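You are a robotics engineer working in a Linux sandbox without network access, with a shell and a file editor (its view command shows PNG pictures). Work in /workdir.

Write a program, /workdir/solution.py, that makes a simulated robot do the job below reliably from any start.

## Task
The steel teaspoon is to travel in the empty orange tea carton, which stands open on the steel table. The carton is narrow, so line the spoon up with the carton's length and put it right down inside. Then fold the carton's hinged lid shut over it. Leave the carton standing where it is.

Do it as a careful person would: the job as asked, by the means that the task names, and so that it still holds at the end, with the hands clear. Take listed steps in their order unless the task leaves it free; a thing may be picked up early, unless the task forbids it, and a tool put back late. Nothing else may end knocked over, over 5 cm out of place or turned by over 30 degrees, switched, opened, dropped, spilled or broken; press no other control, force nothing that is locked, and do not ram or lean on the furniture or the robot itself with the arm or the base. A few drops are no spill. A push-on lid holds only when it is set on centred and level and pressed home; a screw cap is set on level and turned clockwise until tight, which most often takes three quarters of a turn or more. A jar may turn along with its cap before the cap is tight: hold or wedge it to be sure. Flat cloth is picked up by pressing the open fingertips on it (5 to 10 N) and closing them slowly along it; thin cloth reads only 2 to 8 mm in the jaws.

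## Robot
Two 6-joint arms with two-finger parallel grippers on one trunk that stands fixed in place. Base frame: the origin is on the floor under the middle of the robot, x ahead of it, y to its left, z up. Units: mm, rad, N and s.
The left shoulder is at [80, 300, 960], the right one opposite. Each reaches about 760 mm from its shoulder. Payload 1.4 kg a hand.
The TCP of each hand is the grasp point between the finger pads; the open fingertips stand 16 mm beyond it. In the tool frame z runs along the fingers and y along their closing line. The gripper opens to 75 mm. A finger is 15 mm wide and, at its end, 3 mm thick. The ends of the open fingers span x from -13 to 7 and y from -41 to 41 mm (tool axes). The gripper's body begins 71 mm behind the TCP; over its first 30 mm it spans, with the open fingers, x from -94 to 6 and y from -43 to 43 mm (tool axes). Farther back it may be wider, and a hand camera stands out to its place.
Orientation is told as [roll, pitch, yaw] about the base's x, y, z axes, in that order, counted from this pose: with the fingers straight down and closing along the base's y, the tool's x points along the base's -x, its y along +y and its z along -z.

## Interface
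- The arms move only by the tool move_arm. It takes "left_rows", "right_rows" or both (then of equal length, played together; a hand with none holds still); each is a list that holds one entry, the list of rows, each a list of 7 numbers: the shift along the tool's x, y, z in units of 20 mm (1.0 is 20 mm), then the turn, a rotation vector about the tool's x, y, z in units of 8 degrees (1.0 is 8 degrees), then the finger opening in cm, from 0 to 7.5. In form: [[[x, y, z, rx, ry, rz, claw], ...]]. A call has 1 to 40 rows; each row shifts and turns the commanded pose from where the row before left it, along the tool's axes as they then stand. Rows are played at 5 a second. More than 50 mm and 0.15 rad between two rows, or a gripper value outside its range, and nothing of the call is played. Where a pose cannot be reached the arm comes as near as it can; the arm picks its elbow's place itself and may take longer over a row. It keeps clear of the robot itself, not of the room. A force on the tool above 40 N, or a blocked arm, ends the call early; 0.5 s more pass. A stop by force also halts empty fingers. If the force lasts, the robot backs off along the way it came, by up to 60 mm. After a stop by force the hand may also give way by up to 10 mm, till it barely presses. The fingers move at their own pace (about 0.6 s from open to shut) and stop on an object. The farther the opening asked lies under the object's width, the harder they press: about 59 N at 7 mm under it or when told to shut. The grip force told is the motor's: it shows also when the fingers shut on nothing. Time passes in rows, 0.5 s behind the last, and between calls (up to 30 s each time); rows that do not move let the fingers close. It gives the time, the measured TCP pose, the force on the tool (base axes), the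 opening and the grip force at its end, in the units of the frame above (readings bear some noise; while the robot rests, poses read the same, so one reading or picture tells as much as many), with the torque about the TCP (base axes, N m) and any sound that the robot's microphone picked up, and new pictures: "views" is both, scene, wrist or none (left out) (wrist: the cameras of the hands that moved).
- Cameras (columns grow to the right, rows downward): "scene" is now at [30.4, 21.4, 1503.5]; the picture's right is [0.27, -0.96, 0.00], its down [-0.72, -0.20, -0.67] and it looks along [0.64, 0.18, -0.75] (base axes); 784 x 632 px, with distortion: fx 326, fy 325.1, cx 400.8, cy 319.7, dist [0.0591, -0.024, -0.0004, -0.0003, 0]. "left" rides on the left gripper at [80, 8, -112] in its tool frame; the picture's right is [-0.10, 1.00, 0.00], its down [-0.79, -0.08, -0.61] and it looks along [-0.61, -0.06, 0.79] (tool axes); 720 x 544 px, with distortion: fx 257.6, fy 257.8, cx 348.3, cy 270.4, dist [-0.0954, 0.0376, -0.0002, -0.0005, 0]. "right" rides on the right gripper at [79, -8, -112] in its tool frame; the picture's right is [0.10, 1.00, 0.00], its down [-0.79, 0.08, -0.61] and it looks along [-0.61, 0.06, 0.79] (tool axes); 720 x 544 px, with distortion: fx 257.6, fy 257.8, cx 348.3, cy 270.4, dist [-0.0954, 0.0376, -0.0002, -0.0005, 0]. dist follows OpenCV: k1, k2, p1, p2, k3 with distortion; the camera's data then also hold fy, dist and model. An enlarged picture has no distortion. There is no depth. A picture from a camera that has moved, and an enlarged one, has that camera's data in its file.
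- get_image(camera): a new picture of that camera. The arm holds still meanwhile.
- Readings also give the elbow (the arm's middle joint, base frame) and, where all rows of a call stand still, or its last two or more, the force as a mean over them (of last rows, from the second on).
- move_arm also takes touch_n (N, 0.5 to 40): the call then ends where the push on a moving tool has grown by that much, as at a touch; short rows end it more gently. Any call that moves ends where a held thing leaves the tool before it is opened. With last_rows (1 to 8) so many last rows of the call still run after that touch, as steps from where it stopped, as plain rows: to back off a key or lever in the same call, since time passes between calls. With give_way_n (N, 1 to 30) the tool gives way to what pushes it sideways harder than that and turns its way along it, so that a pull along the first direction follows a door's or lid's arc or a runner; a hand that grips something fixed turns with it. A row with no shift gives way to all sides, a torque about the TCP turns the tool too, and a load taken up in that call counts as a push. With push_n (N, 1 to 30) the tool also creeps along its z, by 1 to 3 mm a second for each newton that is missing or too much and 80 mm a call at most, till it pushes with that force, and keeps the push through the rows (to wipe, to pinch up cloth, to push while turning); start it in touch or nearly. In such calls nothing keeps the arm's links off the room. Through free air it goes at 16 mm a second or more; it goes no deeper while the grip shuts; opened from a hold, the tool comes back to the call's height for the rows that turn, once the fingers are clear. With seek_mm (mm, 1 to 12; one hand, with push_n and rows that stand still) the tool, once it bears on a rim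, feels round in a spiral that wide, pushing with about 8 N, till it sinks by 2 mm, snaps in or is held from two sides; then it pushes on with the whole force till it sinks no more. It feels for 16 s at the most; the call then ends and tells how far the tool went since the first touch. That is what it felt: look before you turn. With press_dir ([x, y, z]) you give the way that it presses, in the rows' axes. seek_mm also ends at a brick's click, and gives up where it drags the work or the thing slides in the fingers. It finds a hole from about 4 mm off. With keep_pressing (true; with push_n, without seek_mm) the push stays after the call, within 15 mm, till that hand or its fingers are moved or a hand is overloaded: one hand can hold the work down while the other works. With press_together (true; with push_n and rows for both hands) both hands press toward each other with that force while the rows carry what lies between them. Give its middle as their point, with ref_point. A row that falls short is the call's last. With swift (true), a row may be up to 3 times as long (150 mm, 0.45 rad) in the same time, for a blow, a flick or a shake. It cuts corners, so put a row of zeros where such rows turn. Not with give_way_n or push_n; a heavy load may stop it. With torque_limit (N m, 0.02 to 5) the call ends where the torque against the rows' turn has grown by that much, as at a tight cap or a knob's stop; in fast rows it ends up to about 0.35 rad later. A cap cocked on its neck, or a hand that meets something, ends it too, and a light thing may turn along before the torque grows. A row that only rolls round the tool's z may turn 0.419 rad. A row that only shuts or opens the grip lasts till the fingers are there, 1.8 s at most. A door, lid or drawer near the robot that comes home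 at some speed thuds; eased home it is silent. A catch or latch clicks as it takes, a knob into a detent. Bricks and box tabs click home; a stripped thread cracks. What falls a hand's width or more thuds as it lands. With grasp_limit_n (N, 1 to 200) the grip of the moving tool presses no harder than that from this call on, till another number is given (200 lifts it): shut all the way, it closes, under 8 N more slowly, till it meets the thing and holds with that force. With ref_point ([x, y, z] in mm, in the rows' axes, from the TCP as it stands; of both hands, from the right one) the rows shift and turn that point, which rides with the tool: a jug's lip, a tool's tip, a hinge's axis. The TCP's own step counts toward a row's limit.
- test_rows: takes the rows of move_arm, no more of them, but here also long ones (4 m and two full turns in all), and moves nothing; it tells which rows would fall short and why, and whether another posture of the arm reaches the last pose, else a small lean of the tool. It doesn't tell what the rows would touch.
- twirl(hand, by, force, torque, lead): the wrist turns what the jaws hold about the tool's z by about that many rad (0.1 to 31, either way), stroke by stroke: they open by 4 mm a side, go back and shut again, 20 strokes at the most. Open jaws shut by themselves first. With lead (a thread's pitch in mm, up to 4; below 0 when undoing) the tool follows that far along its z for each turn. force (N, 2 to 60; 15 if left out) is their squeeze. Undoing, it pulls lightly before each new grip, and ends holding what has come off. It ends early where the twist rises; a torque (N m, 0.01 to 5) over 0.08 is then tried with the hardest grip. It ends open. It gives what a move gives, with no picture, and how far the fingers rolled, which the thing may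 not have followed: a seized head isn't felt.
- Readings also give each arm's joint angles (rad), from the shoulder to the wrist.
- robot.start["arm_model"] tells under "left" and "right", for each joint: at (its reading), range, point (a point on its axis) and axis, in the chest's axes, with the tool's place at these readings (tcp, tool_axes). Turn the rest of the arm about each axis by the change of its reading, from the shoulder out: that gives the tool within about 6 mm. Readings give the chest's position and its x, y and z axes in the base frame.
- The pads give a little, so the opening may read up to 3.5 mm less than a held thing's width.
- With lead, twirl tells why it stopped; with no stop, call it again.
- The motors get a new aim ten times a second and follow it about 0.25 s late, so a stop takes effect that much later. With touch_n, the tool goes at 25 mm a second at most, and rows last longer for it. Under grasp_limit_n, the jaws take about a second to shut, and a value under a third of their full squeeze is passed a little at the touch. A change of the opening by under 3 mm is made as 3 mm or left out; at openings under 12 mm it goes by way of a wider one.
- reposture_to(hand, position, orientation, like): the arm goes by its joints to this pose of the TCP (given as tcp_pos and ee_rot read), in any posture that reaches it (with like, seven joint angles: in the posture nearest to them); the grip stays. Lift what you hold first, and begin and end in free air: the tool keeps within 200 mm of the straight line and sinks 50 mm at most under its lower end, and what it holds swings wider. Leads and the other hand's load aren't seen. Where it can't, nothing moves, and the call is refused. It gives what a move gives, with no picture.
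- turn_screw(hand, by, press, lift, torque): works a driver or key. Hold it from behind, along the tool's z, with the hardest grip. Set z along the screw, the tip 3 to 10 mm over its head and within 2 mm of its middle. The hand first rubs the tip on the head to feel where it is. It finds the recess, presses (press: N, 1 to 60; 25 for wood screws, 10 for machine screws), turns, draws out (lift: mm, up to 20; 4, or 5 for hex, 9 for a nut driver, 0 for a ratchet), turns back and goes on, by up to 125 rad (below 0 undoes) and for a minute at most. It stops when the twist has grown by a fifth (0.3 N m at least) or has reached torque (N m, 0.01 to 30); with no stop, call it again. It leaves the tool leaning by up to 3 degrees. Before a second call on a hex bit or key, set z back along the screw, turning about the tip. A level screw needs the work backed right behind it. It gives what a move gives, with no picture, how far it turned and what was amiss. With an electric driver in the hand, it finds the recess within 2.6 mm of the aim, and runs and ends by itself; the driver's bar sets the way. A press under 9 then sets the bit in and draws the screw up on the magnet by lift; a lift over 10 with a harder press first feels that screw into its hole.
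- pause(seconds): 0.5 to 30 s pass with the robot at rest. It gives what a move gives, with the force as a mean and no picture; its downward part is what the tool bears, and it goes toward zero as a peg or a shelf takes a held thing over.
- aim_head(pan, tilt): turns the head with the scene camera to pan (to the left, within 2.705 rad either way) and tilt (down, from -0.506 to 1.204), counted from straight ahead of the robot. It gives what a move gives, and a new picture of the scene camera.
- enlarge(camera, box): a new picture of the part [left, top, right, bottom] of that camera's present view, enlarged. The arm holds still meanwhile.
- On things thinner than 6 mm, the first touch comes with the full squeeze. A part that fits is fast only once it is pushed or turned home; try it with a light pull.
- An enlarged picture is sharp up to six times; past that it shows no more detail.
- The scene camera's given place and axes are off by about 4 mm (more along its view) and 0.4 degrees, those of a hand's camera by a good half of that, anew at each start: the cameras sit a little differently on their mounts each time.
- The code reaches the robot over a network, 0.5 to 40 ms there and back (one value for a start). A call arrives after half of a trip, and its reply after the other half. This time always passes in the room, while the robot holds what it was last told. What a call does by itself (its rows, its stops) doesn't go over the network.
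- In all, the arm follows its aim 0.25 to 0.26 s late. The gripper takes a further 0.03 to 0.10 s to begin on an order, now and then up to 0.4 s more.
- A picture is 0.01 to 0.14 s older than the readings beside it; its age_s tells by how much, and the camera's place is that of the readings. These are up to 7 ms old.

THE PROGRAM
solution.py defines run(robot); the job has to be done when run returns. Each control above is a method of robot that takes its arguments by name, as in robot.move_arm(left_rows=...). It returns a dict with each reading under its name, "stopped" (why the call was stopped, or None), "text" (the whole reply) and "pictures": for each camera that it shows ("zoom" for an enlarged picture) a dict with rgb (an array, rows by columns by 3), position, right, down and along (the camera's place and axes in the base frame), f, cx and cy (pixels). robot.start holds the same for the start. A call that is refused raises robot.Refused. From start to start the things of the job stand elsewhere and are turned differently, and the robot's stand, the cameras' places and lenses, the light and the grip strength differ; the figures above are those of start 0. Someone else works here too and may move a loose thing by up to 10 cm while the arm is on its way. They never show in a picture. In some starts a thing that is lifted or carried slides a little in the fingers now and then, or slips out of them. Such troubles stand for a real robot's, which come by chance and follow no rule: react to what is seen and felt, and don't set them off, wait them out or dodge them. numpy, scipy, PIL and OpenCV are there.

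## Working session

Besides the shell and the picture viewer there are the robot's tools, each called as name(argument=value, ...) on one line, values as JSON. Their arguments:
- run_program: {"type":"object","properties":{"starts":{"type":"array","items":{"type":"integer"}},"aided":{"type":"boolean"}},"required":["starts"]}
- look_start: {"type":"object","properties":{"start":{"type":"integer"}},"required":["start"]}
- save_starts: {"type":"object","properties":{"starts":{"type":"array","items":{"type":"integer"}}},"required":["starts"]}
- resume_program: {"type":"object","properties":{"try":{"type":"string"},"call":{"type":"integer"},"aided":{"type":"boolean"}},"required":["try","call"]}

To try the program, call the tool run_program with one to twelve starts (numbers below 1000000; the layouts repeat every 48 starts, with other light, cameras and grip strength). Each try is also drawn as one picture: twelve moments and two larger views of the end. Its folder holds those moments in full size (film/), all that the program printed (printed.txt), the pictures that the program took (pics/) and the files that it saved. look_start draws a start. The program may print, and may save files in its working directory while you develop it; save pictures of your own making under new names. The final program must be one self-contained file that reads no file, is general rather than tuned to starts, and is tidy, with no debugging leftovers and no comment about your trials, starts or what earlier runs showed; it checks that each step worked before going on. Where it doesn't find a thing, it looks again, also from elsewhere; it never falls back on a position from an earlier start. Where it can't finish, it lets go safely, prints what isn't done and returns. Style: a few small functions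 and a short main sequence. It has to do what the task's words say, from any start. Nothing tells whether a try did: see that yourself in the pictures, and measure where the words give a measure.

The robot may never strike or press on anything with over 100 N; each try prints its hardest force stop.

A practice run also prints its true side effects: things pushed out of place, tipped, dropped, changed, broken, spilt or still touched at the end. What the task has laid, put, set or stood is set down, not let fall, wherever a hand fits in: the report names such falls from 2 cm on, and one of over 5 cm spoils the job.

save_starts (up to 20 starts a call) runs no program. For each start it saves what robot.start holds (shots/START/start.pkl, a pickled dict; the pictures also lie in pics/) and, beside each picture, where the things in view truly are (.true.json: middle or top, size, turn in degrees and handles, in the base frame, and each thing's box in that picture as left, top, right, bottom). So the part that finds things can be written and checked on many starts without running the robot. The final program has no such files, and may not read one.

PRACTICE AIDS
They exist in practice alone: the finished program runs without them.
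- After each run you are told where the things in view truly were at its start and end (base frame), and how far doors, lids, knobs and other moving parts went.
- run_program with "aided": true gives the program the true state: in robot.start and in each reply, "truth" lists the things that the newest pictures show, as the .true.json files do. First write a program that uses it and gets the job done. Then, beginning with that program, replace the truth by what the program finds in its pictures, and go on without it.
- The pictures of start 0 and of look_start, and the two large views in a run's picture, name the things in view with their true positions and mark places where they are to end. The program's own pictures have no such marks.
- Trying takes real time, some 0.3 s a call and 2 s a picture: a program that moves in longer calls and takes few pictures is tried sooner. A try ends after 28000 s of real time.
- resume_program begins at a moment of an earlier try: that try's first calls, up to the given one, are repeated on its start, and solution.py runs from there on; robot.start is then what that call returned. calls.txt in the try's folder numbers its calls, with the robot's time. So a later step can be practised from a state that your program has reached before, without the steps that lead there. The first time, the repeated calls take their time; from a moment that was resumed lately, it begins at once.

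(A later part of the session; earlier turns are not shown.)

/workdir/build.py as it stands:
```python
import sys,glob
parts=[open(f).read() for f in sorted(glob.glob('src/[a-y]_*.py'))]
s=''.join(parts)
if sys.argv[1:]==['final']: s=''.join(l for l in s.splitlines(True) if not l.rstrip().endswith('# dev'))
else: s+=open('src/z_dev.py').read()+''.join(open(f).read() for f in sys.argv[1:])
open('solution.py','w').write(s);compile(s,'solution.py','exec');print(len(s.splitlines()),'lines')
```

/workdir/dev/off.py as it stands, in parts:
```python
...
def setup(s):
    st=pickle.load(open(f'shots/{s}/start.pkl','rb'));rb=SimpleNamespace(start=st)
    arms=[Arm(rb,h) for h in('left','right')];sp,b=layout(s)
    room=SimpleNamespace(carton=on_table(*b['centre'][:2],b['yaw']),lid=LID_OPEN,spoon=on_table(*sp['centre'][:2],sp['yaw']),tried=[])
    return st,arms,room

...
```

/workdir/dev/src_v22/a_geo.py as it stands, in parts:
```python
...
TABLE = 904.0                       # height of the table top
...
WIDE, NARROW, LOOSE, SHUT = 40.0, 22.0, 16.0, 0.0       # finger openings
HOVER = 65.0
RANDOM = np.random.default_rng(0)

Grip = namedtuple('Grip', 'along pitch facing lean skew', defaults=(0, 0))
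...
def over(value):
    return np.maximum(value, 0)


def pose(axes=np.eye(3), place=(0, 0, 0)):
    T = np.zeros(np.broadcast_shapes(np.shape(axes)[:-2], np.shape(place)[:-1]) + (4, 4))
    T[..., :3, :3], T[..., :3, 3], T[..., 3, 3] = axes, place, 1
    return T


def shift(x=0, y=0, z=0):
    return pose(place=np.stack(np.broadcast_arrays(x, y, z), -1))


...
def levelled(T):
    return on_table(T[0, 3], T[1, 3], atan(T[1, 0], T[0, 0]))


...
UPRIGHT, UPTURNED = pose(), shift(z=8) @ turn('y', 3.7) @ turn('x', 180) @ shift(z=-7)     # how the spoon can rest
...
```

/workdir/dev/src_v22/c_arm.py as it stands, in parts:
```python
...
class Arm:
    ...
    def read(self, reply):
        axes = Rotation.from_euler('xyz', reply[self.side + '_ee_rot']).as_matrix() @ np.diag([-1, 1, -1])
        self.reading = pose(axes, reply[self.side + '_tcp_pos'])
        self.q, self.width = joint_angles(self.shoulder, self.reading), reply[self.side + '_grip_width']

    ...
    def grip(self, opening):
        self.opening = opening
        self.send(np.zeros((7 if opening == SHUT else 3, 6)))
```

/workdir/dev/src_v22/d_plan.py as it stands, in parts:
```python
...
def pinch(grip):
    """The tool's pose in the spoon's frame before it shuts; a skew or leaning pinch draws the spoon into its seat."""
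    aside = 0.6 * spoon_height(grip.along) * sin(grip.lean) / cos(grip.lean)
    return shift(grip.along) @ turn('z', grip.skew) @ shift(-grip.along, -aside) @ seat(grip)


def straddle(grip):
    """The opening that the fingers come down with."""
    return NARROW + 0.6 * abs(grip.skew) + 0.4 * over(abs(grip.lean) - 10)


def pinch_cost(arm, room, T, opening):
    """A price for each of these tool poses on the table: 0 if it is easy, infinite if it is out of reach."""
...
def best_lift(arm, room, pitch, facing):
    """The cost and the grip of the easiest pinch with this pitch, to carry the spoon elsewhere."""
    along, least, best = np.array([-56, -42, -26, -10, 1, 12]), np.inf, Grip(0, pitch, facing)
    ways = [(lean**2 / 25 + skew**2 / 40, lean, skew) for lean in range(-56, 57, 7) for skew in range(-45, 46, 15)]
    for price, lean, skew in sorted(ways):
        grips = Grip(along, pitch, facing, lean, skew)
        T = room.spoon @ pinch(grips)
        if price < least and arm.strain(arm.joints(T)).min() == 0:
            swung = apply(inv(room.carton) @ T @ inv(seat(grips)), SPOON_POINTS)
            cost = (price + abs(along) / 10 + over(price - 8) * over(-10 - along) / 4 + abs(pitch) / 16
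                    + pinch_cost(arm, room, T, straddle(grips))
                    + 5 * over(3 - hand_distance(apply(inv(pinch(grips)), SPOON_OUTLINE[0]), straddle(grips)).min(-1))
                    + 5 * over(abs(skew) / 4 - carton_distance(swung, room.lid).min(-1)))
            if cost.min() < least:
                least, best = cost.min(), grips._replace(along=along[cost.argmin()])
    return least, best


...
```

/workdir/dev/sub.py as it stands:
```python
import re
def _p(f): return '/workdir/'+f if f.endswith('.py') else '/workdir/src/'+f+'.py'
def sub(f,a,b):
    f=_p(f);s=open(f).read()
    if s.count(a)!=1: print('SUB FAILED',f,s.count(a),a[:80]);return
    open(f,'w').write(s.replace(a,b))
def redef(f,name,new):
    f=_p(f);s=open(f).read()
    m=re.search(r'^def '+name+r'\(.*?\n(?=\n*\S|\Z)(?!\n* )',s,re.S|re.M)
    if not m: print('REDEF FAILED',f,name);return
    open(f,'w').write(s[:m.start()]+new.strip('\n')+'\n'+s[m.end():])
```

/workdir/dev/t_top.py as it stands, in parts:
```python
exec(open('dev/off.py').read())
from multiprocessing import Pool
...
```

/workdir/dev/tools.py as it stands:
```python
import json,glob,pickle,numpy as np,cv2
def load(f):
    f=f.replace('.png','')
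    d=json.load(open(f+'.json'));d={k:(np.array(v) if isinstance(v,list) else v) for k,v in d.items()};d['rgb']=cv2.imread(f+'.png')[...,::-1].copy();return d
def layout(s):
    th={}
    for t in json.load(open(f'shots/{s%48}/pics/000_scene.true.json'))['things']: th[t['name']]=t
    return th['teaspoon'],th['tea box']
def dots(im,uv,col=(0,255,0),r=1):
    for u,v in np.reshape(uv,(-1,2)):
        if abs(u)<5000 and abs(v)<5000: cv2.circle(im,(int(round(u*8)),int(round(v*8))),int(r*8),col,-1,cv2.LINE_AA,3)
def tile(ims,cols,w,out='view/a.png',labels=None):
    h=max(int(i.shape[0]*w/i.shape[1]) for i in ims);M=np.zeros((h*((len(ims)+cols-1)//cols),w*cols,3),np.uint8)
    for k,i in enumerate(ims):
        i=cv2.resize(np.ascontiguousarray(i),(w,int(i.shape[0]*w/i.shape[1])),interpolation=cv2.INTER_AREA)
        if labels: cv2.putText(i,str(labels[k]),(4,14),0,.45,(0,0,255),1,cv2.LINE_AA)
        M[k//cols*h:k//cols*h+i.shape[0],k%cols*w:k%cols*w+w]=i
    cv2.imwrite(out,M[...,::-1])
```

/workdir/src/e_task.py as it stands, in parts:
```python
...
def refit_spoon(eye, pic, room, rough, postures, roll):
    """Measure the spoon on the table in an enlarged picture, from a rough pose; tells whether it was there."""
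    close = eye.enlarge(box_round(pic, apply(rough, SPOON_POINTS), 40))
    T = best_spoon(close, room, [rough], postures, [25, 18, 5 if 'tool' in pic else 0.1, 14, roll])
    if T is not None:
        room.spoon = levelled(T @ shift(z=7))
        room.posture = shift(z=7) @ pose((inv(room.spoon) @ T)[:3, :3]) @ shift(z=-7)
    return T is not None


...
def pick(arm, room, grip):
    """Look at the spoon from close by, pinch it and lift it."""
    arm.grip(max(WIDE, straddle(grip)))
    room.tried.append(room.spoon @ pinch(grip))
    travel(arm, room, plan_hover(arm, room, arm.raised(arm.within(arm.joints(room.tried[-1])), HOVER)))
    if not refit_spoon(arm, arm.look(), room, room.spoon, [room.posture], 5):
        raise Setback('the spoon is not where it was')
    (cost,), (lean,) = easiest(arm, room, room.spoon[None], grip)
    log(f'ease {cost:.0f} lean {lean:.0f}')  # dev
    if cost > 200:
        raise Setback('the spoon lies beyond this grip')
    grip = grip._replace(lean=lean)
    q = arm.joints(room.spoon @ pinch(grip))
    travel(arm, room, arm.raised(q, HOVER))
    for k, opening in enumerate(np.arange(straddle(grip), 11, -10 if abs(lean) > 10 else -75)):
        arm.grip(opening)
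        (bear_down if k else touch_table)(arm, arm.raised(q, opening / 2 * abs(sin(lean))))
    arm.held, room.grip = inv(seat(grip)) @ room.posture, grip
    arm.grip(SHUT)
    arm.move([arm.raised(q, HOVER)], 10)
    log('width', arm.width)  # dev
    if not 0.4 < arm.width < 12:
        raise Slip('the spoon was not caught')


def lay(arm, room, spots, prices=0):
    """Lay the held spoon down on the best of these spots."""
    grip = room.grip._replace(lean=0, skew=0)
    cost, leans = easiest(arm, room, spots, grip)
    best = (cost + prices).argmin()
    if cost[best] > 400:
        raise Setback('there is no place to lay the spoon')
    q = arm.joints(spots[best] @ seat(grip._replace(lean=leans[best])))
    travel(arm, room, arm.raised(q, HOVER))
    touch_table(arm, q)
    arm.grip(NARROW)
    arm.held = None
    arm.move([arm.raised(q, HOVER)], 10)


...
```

```bash
cd /workdir && python - <<'E'
exec(open('dev/sub.py').read())
sub('e_task','''        room.spoon = levelled(T @ shift(z=7))
        room.posture = shift(z=7) @ pose((inv(room.spoon) @ T)[:3, :3]) @ shift(z=-7)
''','''        room.spoon = levelled(T @ shift(z=2))
        room.posture = shift(z=TABLE + 7 - (T @ shift(z=7))[2, 3]) @ inv(room.spoon) @ T
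''')
redef('d_plan','easiest','''
def squared(grip, room):
    """The grip leaning as the spoon does, if it is on the handle's flat end, which else would turn on its side."""
    roll = np.degrees(np.arctan(room.posture[2, 1] / room.posture[1, 1]))
    return grip._replace(lean=np.where(grip.along < FLAT_END, 0.8 * roll, grip.lean))


def lean_price(along, off):
    return off**2 / 10 * np.where(along < FLAT_END, np.maximum(1, (off / 7)**2), 1)


def easiest(arm, room, spoons, grip):
    """For each of these spoon poses, the price of this grip with the slight lean that suits best, and that lean."""
    cost, leans = np.full(len(spoons), np.inf), np.zeros(len(spoons))
    for off in (0, -7, 7, -14, 14):
        price, leaning = lean_price(grip.along, off), grip._replace(lean=grip.lean + off)
        open_to = np.flatnonzero(cost > price)
        new = price + pinch_cost(arm, room, spoons[open_to] @ pinch(leaning), straddle(leaning))
        better = new < cost[open_to]
        cost[open_to[better]], leans[open_to[better]] = new[better], leaning.lean
    return cost, leans
''')
sub('d_plan','''            cost = (price + abs(along) / 10 + over(price - 8) * over(-10 - along) / 4 + abs(pitch) / 16
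                    + pinch_cost(arm, room, T, straddle(grips))
''','''            cost = (price + abs(along) / 10 + abs(pitch) / 16 + pinch_cost(arm, room, T, straddle(grips))
                    + lean_price(along, lean - squared(grips, room).lean) + (along < FLAT_END) * skew**2 / 10
''')
sub('d_plan','''        cost, leans = easiest(arm, room, spots, grip)
        takes.append(cost + dip)
        options.append((cost[0] + dip, arm, grip._replace(lean=leans[0]), None))
''','''        takes.append(easiest(arm, room, spots, grip)[0] + dip)
        (cost,), (lean,) = easiest(arm, room, room.spoon[None], squared(grip, room))
        options.append((cost + dip, arm, grip._replace(lean=lean), None))
''')
sub('e_task',"(cost,), (lean,) = easiest(arm, room, room.spoon[None], grip)","(cost,), (lean,) = easiest(arm, room, room.spoon[None], squared(grip, room))")
sub('a_geo',"HOVER = 65.0\n","HOVER = 65.0\nFLAT_END = -20.0                    # behind this place along the spoon, its handle lies low and flat\n")
sub('dev/off.py',"tried=[])","tried=[],posture=UPRIGHT)")
E
python build.py && time python dev/t_top.py 39 13 24 22 33 47 3 11 8 41
```

```text
1330 lines
39 178 (dir inf 1st 45 best 45 n1501) r f180 s-56 p-48 l-14 k0 -> [509. 169.] 12s
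13 170 (dir inf 1st 51 best 39 n1501) r f0 s-10 p40 l-42 k15 -> [ 549. -171.] 10s
24 124 (dir inf 1st 41 best 41 n1501) r f0 s12 p48 l-14 k15 -> [497. 194.] 11s
22 89 (dir inf 1st 35 best 35 n1501) r f0 s12 p48 l21 k-15 -> [473.  27.] 11s
33 87 (dir inf 1st 42 best 42 n1501) r f180 s-10 p24 l-14 k15 -> [ 498. -147.] 11s
47 90 (dir inf 1st 46 best 46 n1501) r f0 s12 p48 l14 k-15 -> [486.  27.] 12s
3 93 (dir inf 1st 53 best 53 n1501) r f0 s1 p48 l-14 k15 -> [ 532. -195.] 10s
11 83 (dir 184 1st 44 best 44 n1501) r f180 s-56 p-48 l0 k0 -> [454.  97.] 11s
8 172 (dir inf 1st 72 best 51 n1501) r f180 s-56 p-48 l0 k0 -> [ 612. -197.] 10s
41 87 (dir 91 1st 63 best 42 n1501) r f180 s1 p-48 l0 k0 -> [588. -53.] 10s
real	0m56.032s
user	1m46.981s
sys	0m0.372s
```

```bash
cd /workdir && python - <<'E'
exec(open('dev/sub.py').read())
sub('d_plan',"    return off**2 / 10 * np.where(along < FLAT_END, np.maximum(1, (off / 7)**2), 1)","    return off**2 / 10 + 25 * over(abs(off) - 8) * (along < FLAT_END)")
E
python build.py && python dev/t_top.py 39 8
```

```text
1330 lines
39 211 (dir inf 1st 45 best 45 n1501) r f180 s-10 p-48 l-42 k30 -> [469. 145.] 13s
8 128 (dir inf 1st 63 best 53 n1501) r f180 s-10 p-32 l28 k0 -> [ 592. -197.] 10s
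```

run_program(starts=[17,39,33,47,11,41], aided=true)

```text
start 17: the program ran to its end; ended at 223 s after 150 calls; force stops 0; side effects: none; picture: runs/023_start17/film.png
truly, at the start (base frame, mm): teaspoon middle [580.0, -127.0, 911.0], turned 28.0 degrees; tea box middle [761.0, 46.0, 954.0], turned 151.0 degrees; tea box lid middle [742.0, 14.0, 1036.0], turned to 105.0 degrees (shut 0.0, open 105.0); can opener head middle [245.0, 593.0, 917.0], slid to -0.0 (shut 0.0, open 100.0); red jar lid middle [668.0, 350.0, 907.0], turned -90.0 degrees
truly, at the end (base frame, mm): teaspoon middle [764.0, 40.0, 915.0], turned 138.0 degrees; tea box middle [763.0, 46.0, 954.0], turned 151.0 degrees; tea box lid middle [764.0, 49.0, 1005.0], turned to -0.0 degrees (shut 0.0, open 105.0); can opener head middle [245.0, 593.0, 917.0], slid to -0.0 (shut 0.0, open 100.0); red jar lid middle [668.0, 350.0, 907.0], turned -90.0 degrees
truly, parts that move: tea box lid turns from 0 (shut) to 105 (open) degrees: 105 at the start, -0 to 105 on the way, -0 at the end; can opener head slides from 0 (shut) to 100 (open) mm: -0 at the start, -0 to -0 on the way, -0 at the end
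STAGE 81 r f180 s1 p-32 l0 k0 | PICK 57 l f0 s-58 p32 l3 k0 | DIP 53/11 | in [-4.0, 5.0, 11.0] 0 | FOLD r 5 | DONE lid 0.0 | cpu 31 calls 150

start 39: the program ran to its end; ended at 709 s after 452 calls; force stops 0; side effects: none; picture: runs/023_start39/film.png
truly, at the start (base frame, mm): teaspoon middle [770.0, -133.0, 911.0], turned 23.0 degrees; tea box middle [635.0, 43.0, 954.0], turned -83.0 degrees; tea box lid middle [672.0, 47.0, 1036.0], turned to 105.0 degrees (shut 0.0, open 105.0); silver drive wheel middle [270.0, 543.0, 953.0], turned to 0.0 degrees (shut 0.0, open 360.0); can opener head middle [245.0, 543.0, 917.0], slid to -0.0 (shut 0.0, open 100.0); can opener crank middle [153.0, 543.0, 1017.0], turned to 0.0 degrees (shut 0.0, open 360.0)
truly, at the end (base frame, mm): tea box middle [632.0, 40.0, 954.0], turned -82.0 degrees; tea box lid middle [630.0, 39.0, 1005.0], turned to -0.0 degrees (shut 0.0, open 105.0); can opener crank middle [153.0, 543.0, 1017.0], turned to 0.0 degrees (shut 0.0, open 360.0); can opener head middle [245.0, 543.0, 917.0], slid to -0.0 (shut 0.0, open 100.0)
truly, parts that move: tea box lid turns from 0 (shut) to 105 (open) degrees: 105 at the start, 0 to 105 on the way, -0 at the end; silver drive wheel turns from 0 (shut) to 360 (open) degrees: 0 at the start, 0 to 0 on the way, 0 at the end; can opener head slides from 0 (shut) to 100 (open) mm: -0 at the start, -0 to -0 on the way, -0 at the end; can opener crank turns from 0 (shut) to 360 (open) degrees: 0 at the start, 0 to 0 on the way, 0 at the end; silver roller arm slides from 0 (shut) to 3 (open) mm: -0 at the start, -0 to -0 on the way, -0 at the end
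AGE 210 r f180 s-10 p-48 l-42 k15 | ! the spoon was not caught | STAGE 210 r f180 s-56 p-48 l14 k-30 | ! the spoon was not caught | STAGE 149 r f180 s-56 p-48 l14 k-15 | ! the spoon was not caught | STAGE 221 r f180 s-10 p-48 l42 k-30 | STAGE 78 r f0 s1 p-24 l0 k15 | ! the spoon slipped | STAGE 73 r f0 s1 p-8 l7 k0 | STAGE 70 r f180 s1 p-16 l0 k0 | ! the spoon slipped | STAGE 71 r f180 s1 p-24 l0 k0 | PICK 49 r f0 s-58 p8 l1 k0 | DIP 46/4 | ! the spoon slipped | PICK 53 r f0 s-58 p24 l2 k0 | DIP 54/3 | DIP 51/3 | DIP 51/8 | in [2.0, 3.0, 12.0] 176 | FOLD l 22 | DONE lid 0.0 | cpu 133 calls 452

start 33: the program ran to its end; ended at 511 s after 336 calls; force stops 0; side effects: none; picture: runs/023_start33/film.png
truly, at the start (base frame, mm): teaspoon middle [631.0, -124.0, 911.0], turned 116.0 degrees; tea box middle [581.0, 59.0, 954.0], turned 14.0 degrees; tea box lid middle [572.0, 95.0, 1036.0], turned to 105.0 degrees (shut 0.0, open 105.0); can opener head middle [245.0, 643.0, 917.0], slid to -0.0 (shut 0.0, open 100.0); red jar lid middle [679.0, 400.0, 907.0], turned -90.0 degrees
truly, at the end (base frame, mm): tea box middle [578.0, 96.0, 954.0], turned 16.0 degrees; tea box lid middle [579.0, 93.0, 1005.0], turned to -0.0 degrees (shut 0.0, open 105.0); silver drive wheel middle [270.0, 643.0, 953.0], turned to 0.0 degrees (shut 0.0, open 360.0); can opener crank middle [153.0, 643.0, 1017.0], turned to 0.0 degrees (shut 0.0, open 360.0); can opener head middle [245.0, 643.0, 917.0], slid to -0.0 (shut 0.0, open 100.0)
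truly, parts that move: tea box lid turns from 0 (shut) to 105 (open) degrees: 105 at the start, -0 to 105 on the way, -0 at the end; can opener head slides from 0 (shut) to 100 (open) mm: -0 at the start, -0 to -0 on the way, -0 at the end; silver drive wheel turns from 0 (shut) to 360 (open) degrees: 0 at the start, 0 to 0 on the way, 0 at the end; can opener crank turns from 0 (shut) to 360 (open) degrees: 0 at the start, 0 to 0 on the way, 0 at the end
STAGE 91 r f180 s1 p16 l-21 k15 | PICK 43 r f0 s-58 p16 l2 k0 | DIP 44/5 | ! the spoon slipped | PICK 52 r f0 s-58 p24 l-14 k0 | DIP 51/106 | ! the carton has been moved | ! the spoon slipped | STAGE 85 r f180 s1 p-48 l14 k15 | ! the spoon slipped | PICK 56 r f0 s-49 p8 l21 k0 | ! the spoon was not caught | STAGE 86 r f180 s1 p-48 l14 k15 | PICK 57 l f0 s-48 p-8 l-3 k0 | DIP 53/17 | in [2.0, 2.0, 11.0] 18 | FOLD l 0 | DONE lid 0.0 | cpu 88 calls 336

start 47: the program ran to its end; ended at 307 s after 197 calls; force stops 0; side effects: none; picture: runs/023_start47/film.png
truly, at the start (base frame, mm): teaspoon middle [689.0, -105.0, 911.0], turned -115.0 degrees; tea box middle [644.0, 63.0, 954.0], turned -97.0 degrees; tea box lid middle [681.0, 58.0, 1036.0], turned to 105.0 degrees (shut 0.0, open 105.0); can opener head middle [295.0, 643.0, 917.0], slid to -0.0 (shut 0.0, open 100.0); red jar lid middle [740.0, 400.0, 907.0], turned -90.0 degrees
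truly, at the end (base frame, mm): tea box middle [611.0, 1.0, 954.0], turned -92.0 degrees; tea box lid middle [608.0, 0.0, 1005.0], turned to -0.0 degrees (shut 0.0, open 105.0); can opener crank middle [203.0, 643.0, 1017.0], turned to 0.0 degrees (shut 0.0, open 360.0); silver drive wheel middle [320.0, 643.0, 953.0], turned to 0.0 degrees (shut 0.0, open 360.0); can opener head middle [295.0, 643.0, 917.0], slid to -0.0 (shut 0.0, open 100.0)
truly, parts that move: tea box lid turns from 0 (shut) to 105 (open) degrees: 105 at the start, -0 to 105 on the way, -0 at the end; can opener head slides from 0 (shut) to 100 (open) mm: -0 at the start, -0 to -0 on the way, -0 at the end; can opener crank turns from 0 (shut) to 360 (open) degrees: 0 at the start, 0 to 0 on the way, 0 at the end; silver drive wheel turns from 0 (shut) to 360 (open) degrees: 0 at the start, 0 to 0 on the way, 0 at the end
! the carton has been moved | STAGE 140 r f180 s12 p24 l28 k15 | PICK 48 r f0 s-51 p8 l-11 k0 | DIP 49/3 | in [-2.0, 6.0, 11.0] 13 | FOLD r 21 | DONE lid 1.5 | cpu 40 calls 197

start 11: the program ran to its end; ended at 425 s after 268 calls; force stops 0; side effects: none; picture: runs/023_start11/film.png
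truly, at the start (base frame, mm): teaspoon middle [723.0, -144.0, 911.0], turned -13.0 degrees; tea box middle [553.0, 116.0, 954.0], turned 103.0 degrees; tea box lid middle [516.0, 108.0, 1036.0], turned to 105.0 degrees (shut 0.0, open 105.0); can opener head middle [345.0, 443.0, 917.0], slid to -0.0 (shut 0.0, open 100.0); silver drive wheel middle [370.0, 443.0, 953.0], turned to 0.0 degrees (shut 0.0, open 360.0); can opener crank middle [253.0, 443.0, 1017.0], turned to 0.0 degrees (shut 0.0, open 360.0); red jar lid middle [648.0, 317.0, 907.0], turned -90.0 degrees
truly, at the end (base frame, mm): tea box middle [588.0, 110.0, 954.0], turned 81.0 degrees; tea box lid middle [591.0, 110.0, 1005.0], turned to -0.0 degrees (shut 0.0, open 105.0); can opener crank middle [253.0, 443.0, 1017.0], turned to 0.0 degrees (shut 0.0, open 360.0); can opener head middle [345.0, 443.0, 917.0], slid to -0.0 (shut 0.0, open 100.0); red jar lid middle [648.0, 317.0, 907.0], turned -90.0 degrees
truly, parts that move: tea box lid turns from 0 (shut) to 105 (open) degrees: 105 at the start, -0 to 105 on the way, -0 at the end; can opener head slides from 0 (shut) to 100 (open) mm: -0 at the start, -0 to -0 on the way, -0 at the end; silver drive wheel turns from 0 (shut) to 360 (open) degrees: 0 at the start, 0 to 0 on the way, 0 at the end; can opener crank turns from 0 (shut) to 360 (open) degrees: 0 at the start, 0 to 0 on the way, 0 at the end
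STAGE 87 r f180 s-56 p-48 l0 k0 | PICK 53 l f0 s-58 p8 l-4 k0 | DIP 46/11 | ! the spoon slipped | STAGE 88 l f180 s1 p-40 l-14 k0 | ! the spoon slipped | STAGE 82 l f180 s1 p-48 l-7 k0 | PICK 58 r f0 s-58 p24 l4 k0 | ! the spoon is not where it was | PICK 58 r f0 s-58 p24 l4 k0 | DIP 51/20 | ! the spoon slipped | PICK 82 r f0 s-58 p40 l8 k0 | DIP 61/25 | in [-1.0, -2.0, 12.0] 176 | FOLD l 0 | DONE lid 0.0 | cpu 86 calls 268

start 41: the program ran to its end; ended at 342 s after 234 calls; force stops 0; side effects: none; picture: runs/023_start41/film.png
truly, at the start (base frame, mm): teaspoon middle [600.0, -75.0, 911.0], turned 60.0 degrees; tea box middle [547.0, 143.0, 954.0], turned 108.0 degrees; tea box lid middle [511.0, 132.0, 1036.0], turned to 105.0 degrees (shut 0.0, open 105.0); red jar lid middle [623.0, 400.0, 907.0], turned -90.0 degrees; can opener head middle [445.0, 643.0, 917.0], slid to -0.0 (shut 0.0, open 100.0); can opener crank middle [353.0, 643.0, 1017.0], turned to 0.0 degrees (shut 0.0, open 360.0)
truly, at the end (base frame, mm): tea box middle [547.0, 142.0, 954.0], turned 108.0 degrees; tea box lid middle [550.0, 143.0, 1005.0], turned to -0.0 degrees (shut 0.0, open 105.0); can opener crank middle [353.0, 643.0, 1017.0], turned to 0.0 degrees (shut 0.0, open 360.0); red jar lid middle [623.0, 400.0, 907.0], turned -90.0 degrees; can opener head middle [445.0, 643.0, 917.0], slid to -0.0 (shut 0.0, open 100.0)
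truly, parts that move: tea box lid turns from 0 (shut) to 105 (open) degrees: 105 at the start, -0 to 105 on the way, -0 at the end; can opener head slides from 0 (shut) to 100 (open) mm: -0 at the start, -0 to -0 on the way, -0 at the end; can opener crank turns from 0 (shut) to 360 (open) degrees: 0 at the start, 0 to 0 on the way, 0 at the end; silver drive wheel turns from 0 (shut) to 360 (open) degrees: 0 at the start, 0 to 0 on the way, 0 at the end
STAGE 85 r f180 s1 p-48 l0 k0 | ! the spoon slipped | PICK 62 l f180 s-58 p-32 l2 k0 | ! the spoon was not caught | STAGE 87 r f180 s1 p-48 l0 k0 | PICK 63 l f180 s-48 p-40 l10 k0 | DIP 57/14 | in [-3.0, 11.0, 11.0] 13 | FOLD l 0 | DONE lid 0.0 | cpu 48 calls 234
```

```bash
cd /workdir && for s in 33 11 47; do echo == $s; grep -v ' mv ' runs/023_start$s/log.txt | grep -E 'carton o|PICK|STAGE|DIP|clear|!|orange|hold|STOP|sight.*q' | cut -c1-200 | awk -F'[][]' '$2>30 || /carton/' | grep -v "^\[[0-9][0-9]\?\] sight"; done
```

```text
== 33
[4] carton o01 q0.88 lid 105.0 [584.5, 60.5, 910.5] [3.7, 0.6, 6.5, 0.0, 0.0, 0.1]
[32] carton o08 q0.89 lid 105.0 [584.6, 60.6, 910.5] [3.9, 0.7, 6.5, 0.0, 0.0, 0.1]
[34] STAGE 91 r f180 s1 p16 l-21 k15
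[68] carton o12 q0.89 lid 105.0 [584.6, 60.6, 910.5] [3.9, 0.7, 6.5, 0.0, 0.0, 0.1]
[70] PICK 43 r f0 s-58 p16 l2 k0
[89] hold o16 q0.83 w 8.3 [-0.8, -0.6, -1.9, -1.6, -0.8, 0.9] nominal err [-2.1, 1.0, -1.4] yaw -0.2 tilt est 10 true 10 | fit err [-1.6, 2.1, -2.4] yaw 0.6 tilt est 8 true 10
[89] DIP 44/5
[89] 180 [47.0, 2.0, -15.0, 67.0, -3.0, 0.0] clear [6.0, 9.0, 10.0, 11.0, 13.0, 18.0, 28.0]
[90] STOP stopped in row 5 (right hand): the held thing left the tool; the commanded pose is now the measured one
[90] ! the spoon slipped
[93] carton o17 q0.89 lid 105.0 [584.6, 60.6, 910.4] [3.9, 0.7, 6.4, 0.0, 0.0, 0.1]
[95] PICK 52 r f0 s-58 p24 l-14 k0
[114] hold o21 q0.89 w 8.3 [-0.0, -0.7, 1.4, 1.0, 1.4, -0.9] nominal err [-1.7, 1.3, -0.9] yaw 1.8 tilt est 11 true 11 | fit err [-2.8, 2.5, -0.8] yaw 0.6 tilt est 11 true 11
[114] DIP 51/106
[114] 180 [46.0, 9.0, -8.0, 67.0, 6.0, 5.0] clear [6.0, 7.0, 32.0, 62.0, 81.0, 100.0, 94.0]
[118] hold o22 q0.85 w 8.3 [-0.1, 1.1, -1.1, -2.9, 0.1, -0.0] nominal err [-2.7, 0.2, -1.9] yaw -0.6 tilt est 51 true 51 | fit err [-1.5, -1.1, -1.8] yaw -0.6 tilt est 49 true 51
[121] sight right o23 q0.94 0.94 tool off [-3.5, -1.2, -2.7, -0.4, -0.4, -0.0] carton [2.5, -3.8, -4.9, -0.2, 0.1, -0.5]
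[124] new orange 0
[129] new orange 0
[134] new orange 0
[139] new orange 289
[145] ! the carton has been moved
[147] STOP stopped in row 10 (right hand): the held thing left the tool; the commanded pose is now the measured one
[147] ! the spoon slipped
[150] carton o24 q0.31 lid 105.0 [594.1, 45.1, 914.4] [1.4, -53.3, 10.4, 0.0, 0.0, 2.7]
[151] carton o25 q0.86 lid 105.0 [581.3, 97.7, 910.6] [3.6, 0.7, 6.6, 0.0, 0.0, 0.3]
[158] STAGE 85 r f180 s1 p-48 l14 k15
[182] STOP stopped in row 8 (right hand): the held thing left the tool; the commanded pose is now the measured one
[182] ! the spoon slipped
[185] carton o30 q0.84 lid 105.0 [581.3, 97.7, 910.5] [3.6, 0.7, 6.5, 0.0, 0.0, 0.3]
[187] PICK 56 r f0 s-49 p8 l21 k0
[206] ! the spoon was not caught
[209] carton o34 q0.84 lid 105.0 [581.3, 97.7, 910.6] [3.6, 0.7, 6.6, 0.0, 0.0, 0.3]
[211] STAGE 86 r f180 s1 p-48 l14 k15
[246] carton o38 q0.84 lid 105.0 [581.2, 97.7, 910.6] [3.6, 0.7, 6.6, 0.0, 0.0, 0.3]
[248] PICK 57 l f0 s-48 p-8 l-3 k0
[266] hold o42 q0.85 w 8.0 [0.6, -1.2, 1.9, 10.5, 3.3, 1.2] nominal err [-4.2, -1.9, 0.8] yaw 1.1 tilt est 174 true 20 | fit err [-3.0, -2.3, 1.5] yaw -0.5 tilt est 168 true 20
[266] DIP 53/17
[266] 180 [52.0, 2.0, 16.0, 67.0, 8.0, 0.0] clear [6.0, 7.0, 8.0, 11.0, 14.0, 16.0, 17.0]
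[270] hold o43 q0.80 w 8.0 [0.1, -1.3, 0.4, 7.5, 2.7, -0.9] nominal err [-2.8, 1.9, -3.0] yaw -2.5 tilt est 109 true 70 | fit err [-4.9, 1.3, -1.9] yaw -3.9 tilt est 110 true 70
[275] new orange 0
[280] new orange 0
[285] new orange 0
[291] new orange 3
[307] carton o45 q0.85 lid 105.0 [581.1, 97.6, 910.7] [3.5, 0.7, 6.7, 0.0, 0.0, 0.3]
[317] sight left o47 q0.96 0.82 tool off [-0.7, 5.0, -2.2, 0.8, -0.5, 0.2] carton [-2.7, -1.4, -2.8, 0.4, -0.1, 0.9]
[320] new orange 0
[336] carton o48 q0.86 lid 0.0 [578.9, 97.8, 913.4] [1.4, 1.5, 9.4, 0.0, 0.0, 0.6]
== 11
[4] carton o01 q0.98 lid 105.0 [560.0, 111.2, 900.1] [-6.3, -5.8, -3.9, 0.0, 0.0, -0.5]
[37] carton o09 q0.98 lid 105.0 [560.0, 111.1, 900.1] [-6.3, -5.8, -3.9, 0.0, 0.0, -0.5]
[39] STAGE 87 r f180 s-56 p-48 l0 k0
[67] carton o13 q0.98 lid 105.0 [560.1, 111.1, 900.0] [-6.3, -5.8, -4.0, 0.0, 0.0, -0.5]
[69] PICK 53 l f0 s-58 p8 l-4 k0
[87] hold o17 q0.86 w 8.0 [-1.0, 0.6, 0.1, -0.7, 0.3, 1.3] nominal err [2.3, -2.1, 0.7] yaw -0.8 tilt est 4 true 5 | fit err [0.1, -3.0, 0.4] yaw 0.5 tilt est 5 true 5
[87] DIP 46/11
[87] 0 [49.0, 2.0, 11.0, 67.0, -4.0, 0.0] clear [6.0, 8.0, 9.0, 10.0, 13.0, 16.0, 17.0]
[88] STOP stopped in row 8 (left hand): the held thing left the tool; the commanded pose is now the measured one
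[88] ! the spoon slipped
[91] carton o18 q0.31 lid 105.0 [542.4, 108.8, 908.4] [-6.2, 45.2, 4.4, 0.0, 0.0, 15.1]
[92] carton o19 q0.97 lid 105.0 [594.2, 101.9, 900.4] [-4.0, -7.0, -3.6, 0.0, 0.0, 0.2]
[95] STAGE 88 l f180 s1 p-40 l-14 k0
[114] STOP stopped in row 8 (left hand): the held thing left the tool; the commanded pose is now the measured one
[114] ! the spoon slipped
[117] carton o24 q0.97 lid 105.0 [594.2, 101.9, 900.5] [-4.0, -7.0, -3.5, 0.0, 0.0, 0.2]
[119] STAGE 82 l f180 s1 p-48 l-7 k0
[146] carton o28 q0.97 lid 105.0 [594.2, 101.9, 900.5] [-4.0, -7.0, -3.5, 0.0, 0.0, 0.2]
[148] PICK 58 r f0 s-58 p24 l4 k0
[153] ! the spoon is not where it was
[156] carton o32 q0.96 lid 105.0 [594.3, 101.9, 900.4] [-4.0, -7.1, -3.6, 0.0, 0.0, 0.2]
[158] PICK 58 r f0 s-58 p24 l4 k0
[176] hold o36 q0.81 w 8.0 [3.5, -0.2, 0.0, -3.9, 0.1, -0.7] nominal err [-1.8, 3.3, -0.5] yaw 0.2 tilt est 6 true 6 | fit err [-1.6, -0.3, -0.8] yaw -0.5 tilt est 3 true 6
[176] DIP 51/20
[176] 180 [55.0, -5.0, -12.0, 63.0, 5.0, 0.0] clear [6.0, 7.0, 7.0, 9.0, 12.0, 16.0, 18.0]
[177] STOP stopped in row 4 (right hand): the held thing left the tool; the commanded pose is now the measured one
[177] ! the spoon slipped
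[180] carton o37 q0.97 lid 105.0 [594.2, 101.8, 900.4] [-4.0, -7.0, -3.6, 0.0, 0.0, 0.2]
[182] PICK 82 r f0 s-58 p40 l8 k0
[200] hold o41 q0.84 w 8.4 [0.3, 0.9, -0.6, -2.2, -1.2, 0.1] nominal err [-0.3, 3.0, -0.8] yaw -1.0 tilt est 173 true 172 | fit err [-0.9, 2.4, -1.5] yaw -1.0 tilt est 173 true 172
[200] DIP 61/25
[200] 180 [55.0, -1.0, -19.0, 66.0, 6.0, 5.0] clear [6.0, 6.0, 7.0, 9.0, 13.0, 16.0, 16.0]
[204] hold o42 q0.69 w 8.4 [0.9, -0.6, 1.6, 2.6, 1.2, 0.2] nominal err [2.3, 4.6, 2.1] yaw -1.6 tilt est 127 true 130 | fit err [2.3, 4.5, 1.3] yaw -1.5 tilt est 128 true 130
[209] new orange 0
[214] new orange 0
[219] new orange 0
[223] new orange 0
[239] carton o44 q0.96 lid 105.0 [594.4, 104.5, 900.4] [-4.4, -7.1, -3.6, 0.0, 0.0, -0.6]
[249] sight left o46 q0.84 0.82 tool off [2.2, 0.9, -1.8, -1.0, -0.8, -0.1] carton [-3.3, -0.4, 0.4, 0.7, 0.5, -1.0]
[252] new orange 0
[268] carton o47 q0.71 lid 0.0 [593.6, 104.5, 902.3] [-4.5, -6.4, -1.7, 0.0, 0.0, -0.8]
== 47
[4] carton o01 q0.88 lid 105.0 [638.5, 60.4, 904.6] [3.3, -5.2, 0.6, 0.0, 0.0, -0.0]
[26] ! the carton has been moved
[29] carton o07 q0.32 lid 105.0 [616.6, 47.7, 899.5] [-51.7, 1.7, -4.5, 0.0, 0.0, -0.8]
[30] carton o08 q0.88 lid 105.0 [608.4, -6.2, 904.5] [2.3, -5.5, 0.5, 0.0, 0.0, -0.6]
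[58] carton o15 q0.90 lid 105.0 [608.2, -6.3, 904.7] [2.4, -5.7, 0.7, 0.0, 0.0, -0.6]
[67] STAGE 140 r f180 s12 p24 l28 k15
[103] carton o22 q0.91 lid 105.0 [608.2, -6.3, 904.7] [2.4, -5.7, 0.7, 0.0, 0.0, -0.6]
[105] PICK 48 r f0 s-51 p8 l-11 k0
[128] hold o26 q0.91 w 8.0 [0.4, 0.0, 0.7, 0.6, 0.3, -0.9] nominal err [1.3, 0.6, -2.3] yaw 0.5 tilt est 20 true 18 | fit err [1.7, 1.3, -1.5] yaw -0.4 tilt est 19 true 18
[128] DIP 49/3
[128] 0 [52.0, -7.0, 12.0, 67.0, -8.0, 1.0] clear [6.0, 9.0, 12.0, 13.0, 14.0, 18.0, 24.0]
[132] hold o27 q0.84 w 8.0 [-1.2, 0.1, -1.1, -0.2, -0.1, 0.3] nominal err [-0.9, 1.8, -2.5] yaw -0.7 tilt est 63 true 64 | fit err [-0.3, 3.1, -1.9] yaw -0.3 tilt est 63 true 64
[137] new orange 0
[142] new orange 0
[147] new orange 0
[152] new orange 0
[168] carton o29 q0.91 lid 105.0 [608.2, -5.1, 904.7] [2.2, -5.7, 0.7, 0.0, 0.0, -0.5]
[178] sight right o31 q0.87 0.90 tool off [0.8, -1.8, -11.4, 3.2, -0.0, 0.2] carton [-5.1, -4.6, -2.7, -0.7, -1.0, 3.0]
[181] new orange 0
[197] carton o32 q0.85 lid 1.5 [604.5, -1.9, 906.1] [3.1, -6.4, 2.1, 0.0, 0.0, 0.0]
```

```bash
cd /workdir && awk -F'[][]' '$2>=121 && $2<=149' runs/023_start33/log.txt | cut -c1-200; echo; awk -F'[][]' '$2>=87 && $2<=92' runs/023_start11/log.txt | cut -c1-240;  awk -F'[][]' '$2>=244 && $2<=250' runs/023_start33/log.txt | cut -c1-200; grep 'spoon wrist' runs/023_start33/log.txt | cut -c1-200; grep -E '^\[(17[0-9]|18[0-9]|19[0-9])\]' runs/023_start47/log.txt | cut -c1-200
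```

```text
[121] sight right o23 q0.94 0.94 tool off [-3.5, -1.2, -2.7, -0.4, -0.4, -0.0] carton [2.5, -3.8, -4.9, -0.2, 0.1, -0.5]
[122]    mv r 2 [545.0, -213.0, 1075.0] miss [1.8, 3.8, -6.0] 1.1 F [4.0, 2.0, 2.0] w 8.3  
[123]    mv r 2 [543.0, -216.0, 1078.0] miss [0.1, 1.4, -2.6] 0.4 F [2.0, 2.0, 0.0] w 8.3  
[124] new orange 0
[125]    mv r 8 [562.0, -178.0, 1076.0] miss [-2.6, -5.8, 3.7] 0.9 F [-3.0, -2.0, 0.0] w 8.3  
[126]    mv r 2 [564.0, -174.0, 1075.0] miss [-0.8, -1.9, 2.0] 0.5 F [-4.0, -2.0, -2.0] w 8.3  
[127]    mv r 8 [581.0, -126.0, 1061.0] miss [-1.7, -0.8, -1.0] 0.5 F [-2.0, -2.0, -2.0] w 8.3  
[128]    mv r 2 [583.0, -125.0, 1063.0] miss [0.2, 0.8, 0.6] 0.3 F [-3.0, -3.0, -1.0] w 8.3  
[129] new orange 0
[130]    mv r 8 [596.0, -79.0, 1052.0] miss [0.4, -1.6, 1.4] 0.3 F [-4.0, -3.0, -2.0] w 8.3  
[131]    mv r 2 [596.0, -77.0, 1052.0] miss [0.2, 0.2, 1.4] 0.1 F [-3.0, -2.0, 0.0] w 8.3  
[132]    mv r 8 [604.0, -28.0, 1040.0] miss [0.7, 0.3, 1.5] 0.4 F [-4.0, -4.0, -2.0] w 8.3  
[133]    mv r 2 [604.0, -27.0, 1040.0] miss [0.5, 0.7, 1.5] 0.3 F [-5.0, -2.0, -1.0] w 8.3  
[134] new orange 0
[135]    mv r 8 [606.0, 22.0, 1025.0] miss [0.1, 1.0, 0.5] 0.1 F [-5.0, -5.0, -1.0] w 8.3  
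[136]    mv r 8 [606.0, 68.0, 1017.0] miss [2.8, -1.9, 7.4] 1.3 F [-4.0, -3.0, -1.0] w 8.3  
[137]    mv r 2 [606.0, 70.0, 1017.0] miss [2.6, 0.2, 7.1] 1.4 F [-5.0, -5.0, -1.0] w 8.3  
[138]    mv r 2 [605.0, 71.0, 1017.0] miss [2.1, 0.7, 6.8] 1.2 F [-5.0, -3.0, -0.0] w 8.3  
[139] new orange 289
[140]    mv r 8 [603.0, 28.0, 999.0] miss [-3.5, 6.9, -25.0] 2.9 F [3.0, 2.0, -1.0] w 8.3  
[141]    mv r 9 [601.0, -25.0, 1031.0] miss [-2.9, 3.0, -7.0] 1.4 F [3.0, 2.0, -2.0] w 8.3  
[142]    mv r 8 [597.0, -76.0, 1052.0] miss [1.5, 1.6, 1.2] 0.1 F [5.0, 3.0, 1.0] w 8.3  
[143]    mv r 8 [581.0, -126.0, 1061.0] miss [-1.4, -0.3, -1.8] 0.4 F [5.0, 3.0, 0.0] w 8.3  
[144]    mv r 8 [565.0, -172.0, 1074.0] miss [0.1, 0.2, 1.2] 0.5 F [3.0, 1.0, 1.0] w 8.3  
[145]    mv r 8 [545.0, -216.0, 1084.0] miss [1.4, 0.6, 2.5] 0.6 F [4.0, 3.0, 2.0] w 8.3  
[145] ! the carton has been moved
[146]    mv r 8 [524.0, -226.0, 1137.0] miss [-2.9, -3.2, -5.3] 1.1 F [1.0, 0.0, -1.0] w 8.3  
[147]    mv r 10 [490.0, -82.0, 1140.0] miss [-0.5, -2.3, 0.2] 0.6 F [1.0, 0.0, 2.0] w 0.0 stopped in row 10 (right hand): the held thing left the tool; the commanded pose is now the measured one ['he
[147] STOP stopped in row 10 (right hand): the held thing left the tool; the commanded pose is now the measured one
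[147] ! the spoon slipped
[148]    mv r 13 [326.0, -296.0, 1189.0] miss [1.6, 1.3, 2.1] 0.7 F [2.0, 1.0, 2.0] w 0.0  

[87] hold o17 q0.86 w 8.0 [-1.0, 0.6, 0.1, -0.7, 0.3, 1.3] nominal err [2.3, -2.1, 0.7] yaw -0.8 tilt est 4 true 5 | fit err [0.1, -3.0, 0.4] yaw 0.5 tilt est 5 true 5
[87] DIP 46/11
[87] 0 [49.0, 2.0, 11.0, 67.0, -4.0, 0.0] clear [6.0, 8.0, 9.0, 10.0, 13.0, 16.0, 17.0]
[88]    mv l 20 [459.0, 101.0, 1146.0] miss [-76.9, -0.7, -2.3] 41.8 F [-0.0, 0.0, 0.0] w 0.0 stopped in row 8 (left hand): the held thing left the tool; the commanded pose is now the measured one ['heard: thud']
[88] STOP stopped in row 8 (left hand): the held thing left the tool; the commanded pose is now the measured one
[88] ! the spoon slipped
[89]    mv l 16 [325.0, 296.0, 1186.0] miss [2.3, 0.1, 0.7] 0.5 F [2.0, -0.0, 3.0] w 0.0  
[91] carton o18 q0.31 lid 105.0 [542.4, 108.8, 908.4] [-6.2, 45.2, 4.4, 0.0, 0.0, 15.1]
[92] carton o19 q0.97 lid 105.0 [594.2, 101.9, 900.4] [-4.0, -7.0, -3.6, 0.0, 0.0, 0.2]
[244]    mv r 19 [325.0, -294.0, 1185.0] miss [0.7, 2.9, -1.3] 0.7 F [-2.0, 0.0, -4.0] w 22.1  
[246] carton o38 q0.84 lid 105.0 [581.2, 97.7, 910.6] [3.6, 0.7, 6.6, 0.0, 0.0, 0.3]
[248] spoon head o39 q0.74 [0.71, 0.74] [461.2, 87.2] err [0.2, 6.2, 1.0] yaw -7.9 tilt est 174 true 13
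[248] (dir 47 best 43 n1501) 
[248] PICK 57 l f0 s-48 p-8 l-3 k0
[249]    mv l 3 [328.0, 303.0, 1174.0] miss [2.8, 1.4, -1.9] 1.0 F [1.0, 1.0, -0.0] w 40.0  
[250]    mv l 20 [451.0, 78.0, 988.0] miss [-0.5, 5.0, -1.7] 0.6 F [-3.0, 3.0, -1.0] w 40.0  
[39] spoon wrist o11 q0.86 [0.86] [640.2, -119.4] err [-0.9, 2.2, -0.5] yaw 0.5 tilt est 3 true 0
[75] spoon wrist o15 q0.92 [0.92] [495.3, -144.2] err [-1.8, 1.7, -2.8] yaw 1.0 tilt est 3 true 5
[100] spoon wrist o20 q0.81 [0.81] [476.0, -102.2] err [-2.7, 1.7, -2.3] yaw 0.9 tilt est 12 true 13
[156] spoon wrist o26 q0.34 [0.34, 0.24, 0.31, 0.32] [576.3, 111.0] err [-39.3, 233.6, 6.6] yaw 77.7 tilt est 19 true 5
[163] spoon wrist o29 q0.82 [0.82] [613.8, -118.8] err [-2.9, 1.3, 2.3] yaw -0.1 tilt est 2 true 5
[192] spoon wrist o33 q0.85 [0.85] [606.6, -91.9] err [-3.0, 3.6, -1.7] yaw 0.1 tilt est 12 true 18
[216] spoon wrist o37 q0.88 [0.88] [610.9, -95.1] err [-2.2, -0.8, -0.3] yaw -0.6 tilt est 16 true 18
[253] spoon wrist o41 q0.81 [0.81] [456.4, 77.7] err [-4.9, -3.3, 6.1] yaw -1.5 tilt est 172 true 13
[312] spoon wrist o46 q0.90 [0.53, 0.62, 0.9, 0.67] [583.3, 100.7] err [-5.6, 2.0, 6.1] yaw 0.8 tilt est 17 true 18
[173]    mv r 25 [313.0, -301.0, 1176.0] miss [1.9, 0.8, -1.3] 1.1 F [1.0, 1.0, 3.0] w 16.0  
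[173] spoon wrist o30 q0.98 [0.98, 0.84, 0.73, 0.66] [611.8, -3.7] err [-1.1, -0.9, 3.5] yaw 0.8 tilt est 17 true 13
[173] fold l 32 [-47.0, 44.0, 102.0, 38.0, 38.0, 33.0, -9.0, 1.0]
[173] fold r 21 [58.0, 43.0, 106.0, -39.0, -29.0, 24.0, -2.0, -24.0]
[173] FOLD r 21
[174]    mv r 7 [312.0, -302.0, 1176.0] miss [1.4, 0.0, -1.6] 0.6 F [1.0, 0.0, 1.0] w 0.0  
[175]    mv r 18 [664.0, -85.0, 1086.0] miss [-3.2, -5.0, 3.7] 0.8 F [-6.0, -1.0, -1.0] w 0.0  
[178] sight right o31 q0.87 0.90 tool off [0.8, -1.8, -11.4, 3.2, -0.0, 0.2] carton [-5.1, -4.6, -2.7, -0.7, -1.0, 3.0]
[179]    mv r 7 [668.0, -82.0, 1044.0] miss [-0.3, -2.4, 4.0] 0.6 F [-2.0, 0.0, 0.0] w 0.0  
[180]    mv r 2 [668.0, -81.0, 1042.0] miss [0.2, -1.1, 2.2] 0.4 F [-4.0, -1.0, -1.0] w 0.0  
[181] new orange 0
[182]    mv r 3 [663.0, -79.0, 1026.0] miss [2.6, 0.0, -20.1] 1.6 F [3.0, 0.0, -1.0] w 0.0  
[183]    mv r 7 [645.0, -78.0, 1054.0] miss [0.4, 0.2, 1.4] 0.2 F [-8.0, -0.0, -5.0] w 0.0  
[184]    mv r 4 [632.0, -78.0, 1058.0] miss [-0.3, -0.1, 2.5] 0.4 F [2.0, -1.0, -1.0] w 0.0  
[185]    mv r 4 [622.0, -77.0, 1052.0] miss [0.3, 0.3, -2.5] 0.2 F [6.0, 0.0, 1.0] w 0.0  
[186]    mv r 4 [609.0, -77.0, 1049.0] miss [-0.7, -0.3, -1.1] 0.2 F [5.0, 1.0, 1.0] w 0.0  
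[187]    mv r 4 [601.0, -76.0, 1044.0] miss [-0.0, 0.2, 0.5] 0.3 F [6.0, 0.0, 1.0] w 0.0  
[188]    mv r 4 [592.0, -77.0, 1040.0] miss [-2.3, -1.1, 4.1] 0.2 F [-4.0, -1.0, -2.0] w 0.0  
[189]    mv r 4 [589.0, -76.0, 1037.0] miss [-1.3, 0.1, 9.3] 1.0 F [-6.0, -2.0, -2.0] w 0.0  
[190]    mv r 8 [588.0, -74.0, 1023.0] miss [-1.2, 1.4, 2.3] 0.2 F [1.0, 0.0, 2.0] w 0.0  
[191]    mv r 2 [588.0, -74.0, 1020.0] miss [-0.8, 1.3, 1.4] 0.2 F [3.0, -0.0, 2.0] w 0.0  ['heard: thud']
[192]    mv r 2 [591.0, -74.0, 1020.0] miss [1.8, 2.0, 4.2] 1.2 F [5.0, 2.0, 2.0] w 0.0  
[193]    mv r 2 [592.0, -73.0, 1020.0] miss [2.3, 2.3, 7.0] 1.8 F [-6.0, -1.0, -0.0] w 0.0  
[193] touch [1.4, 1.3, 1.1] tool axes [-1.3, -3.0, 2.0, 0.7, -0.3, -0.9]
[194]    mv r 7 [584.0, -75.0, 1048.0] miss [0.6, 1.4, -10.7] 1.1 F [2.0, 0.0, -0.0] w 0.0  
[195]    mv r 16 [307.0, -299.0, 1184.0] miss [1.5, -0.7, -2.3] 1.1 F [2.0, 1.0, 3.0] w 0.0  
[197] carton o32 q0.85 lid 1.5 [604.5, -1.9, 906.1] [3.1, -6.4, 2.1, 0.0, 0.0, 0.0]
[197] DONE lid 1.5
[197] cpu 40 calls 197
```

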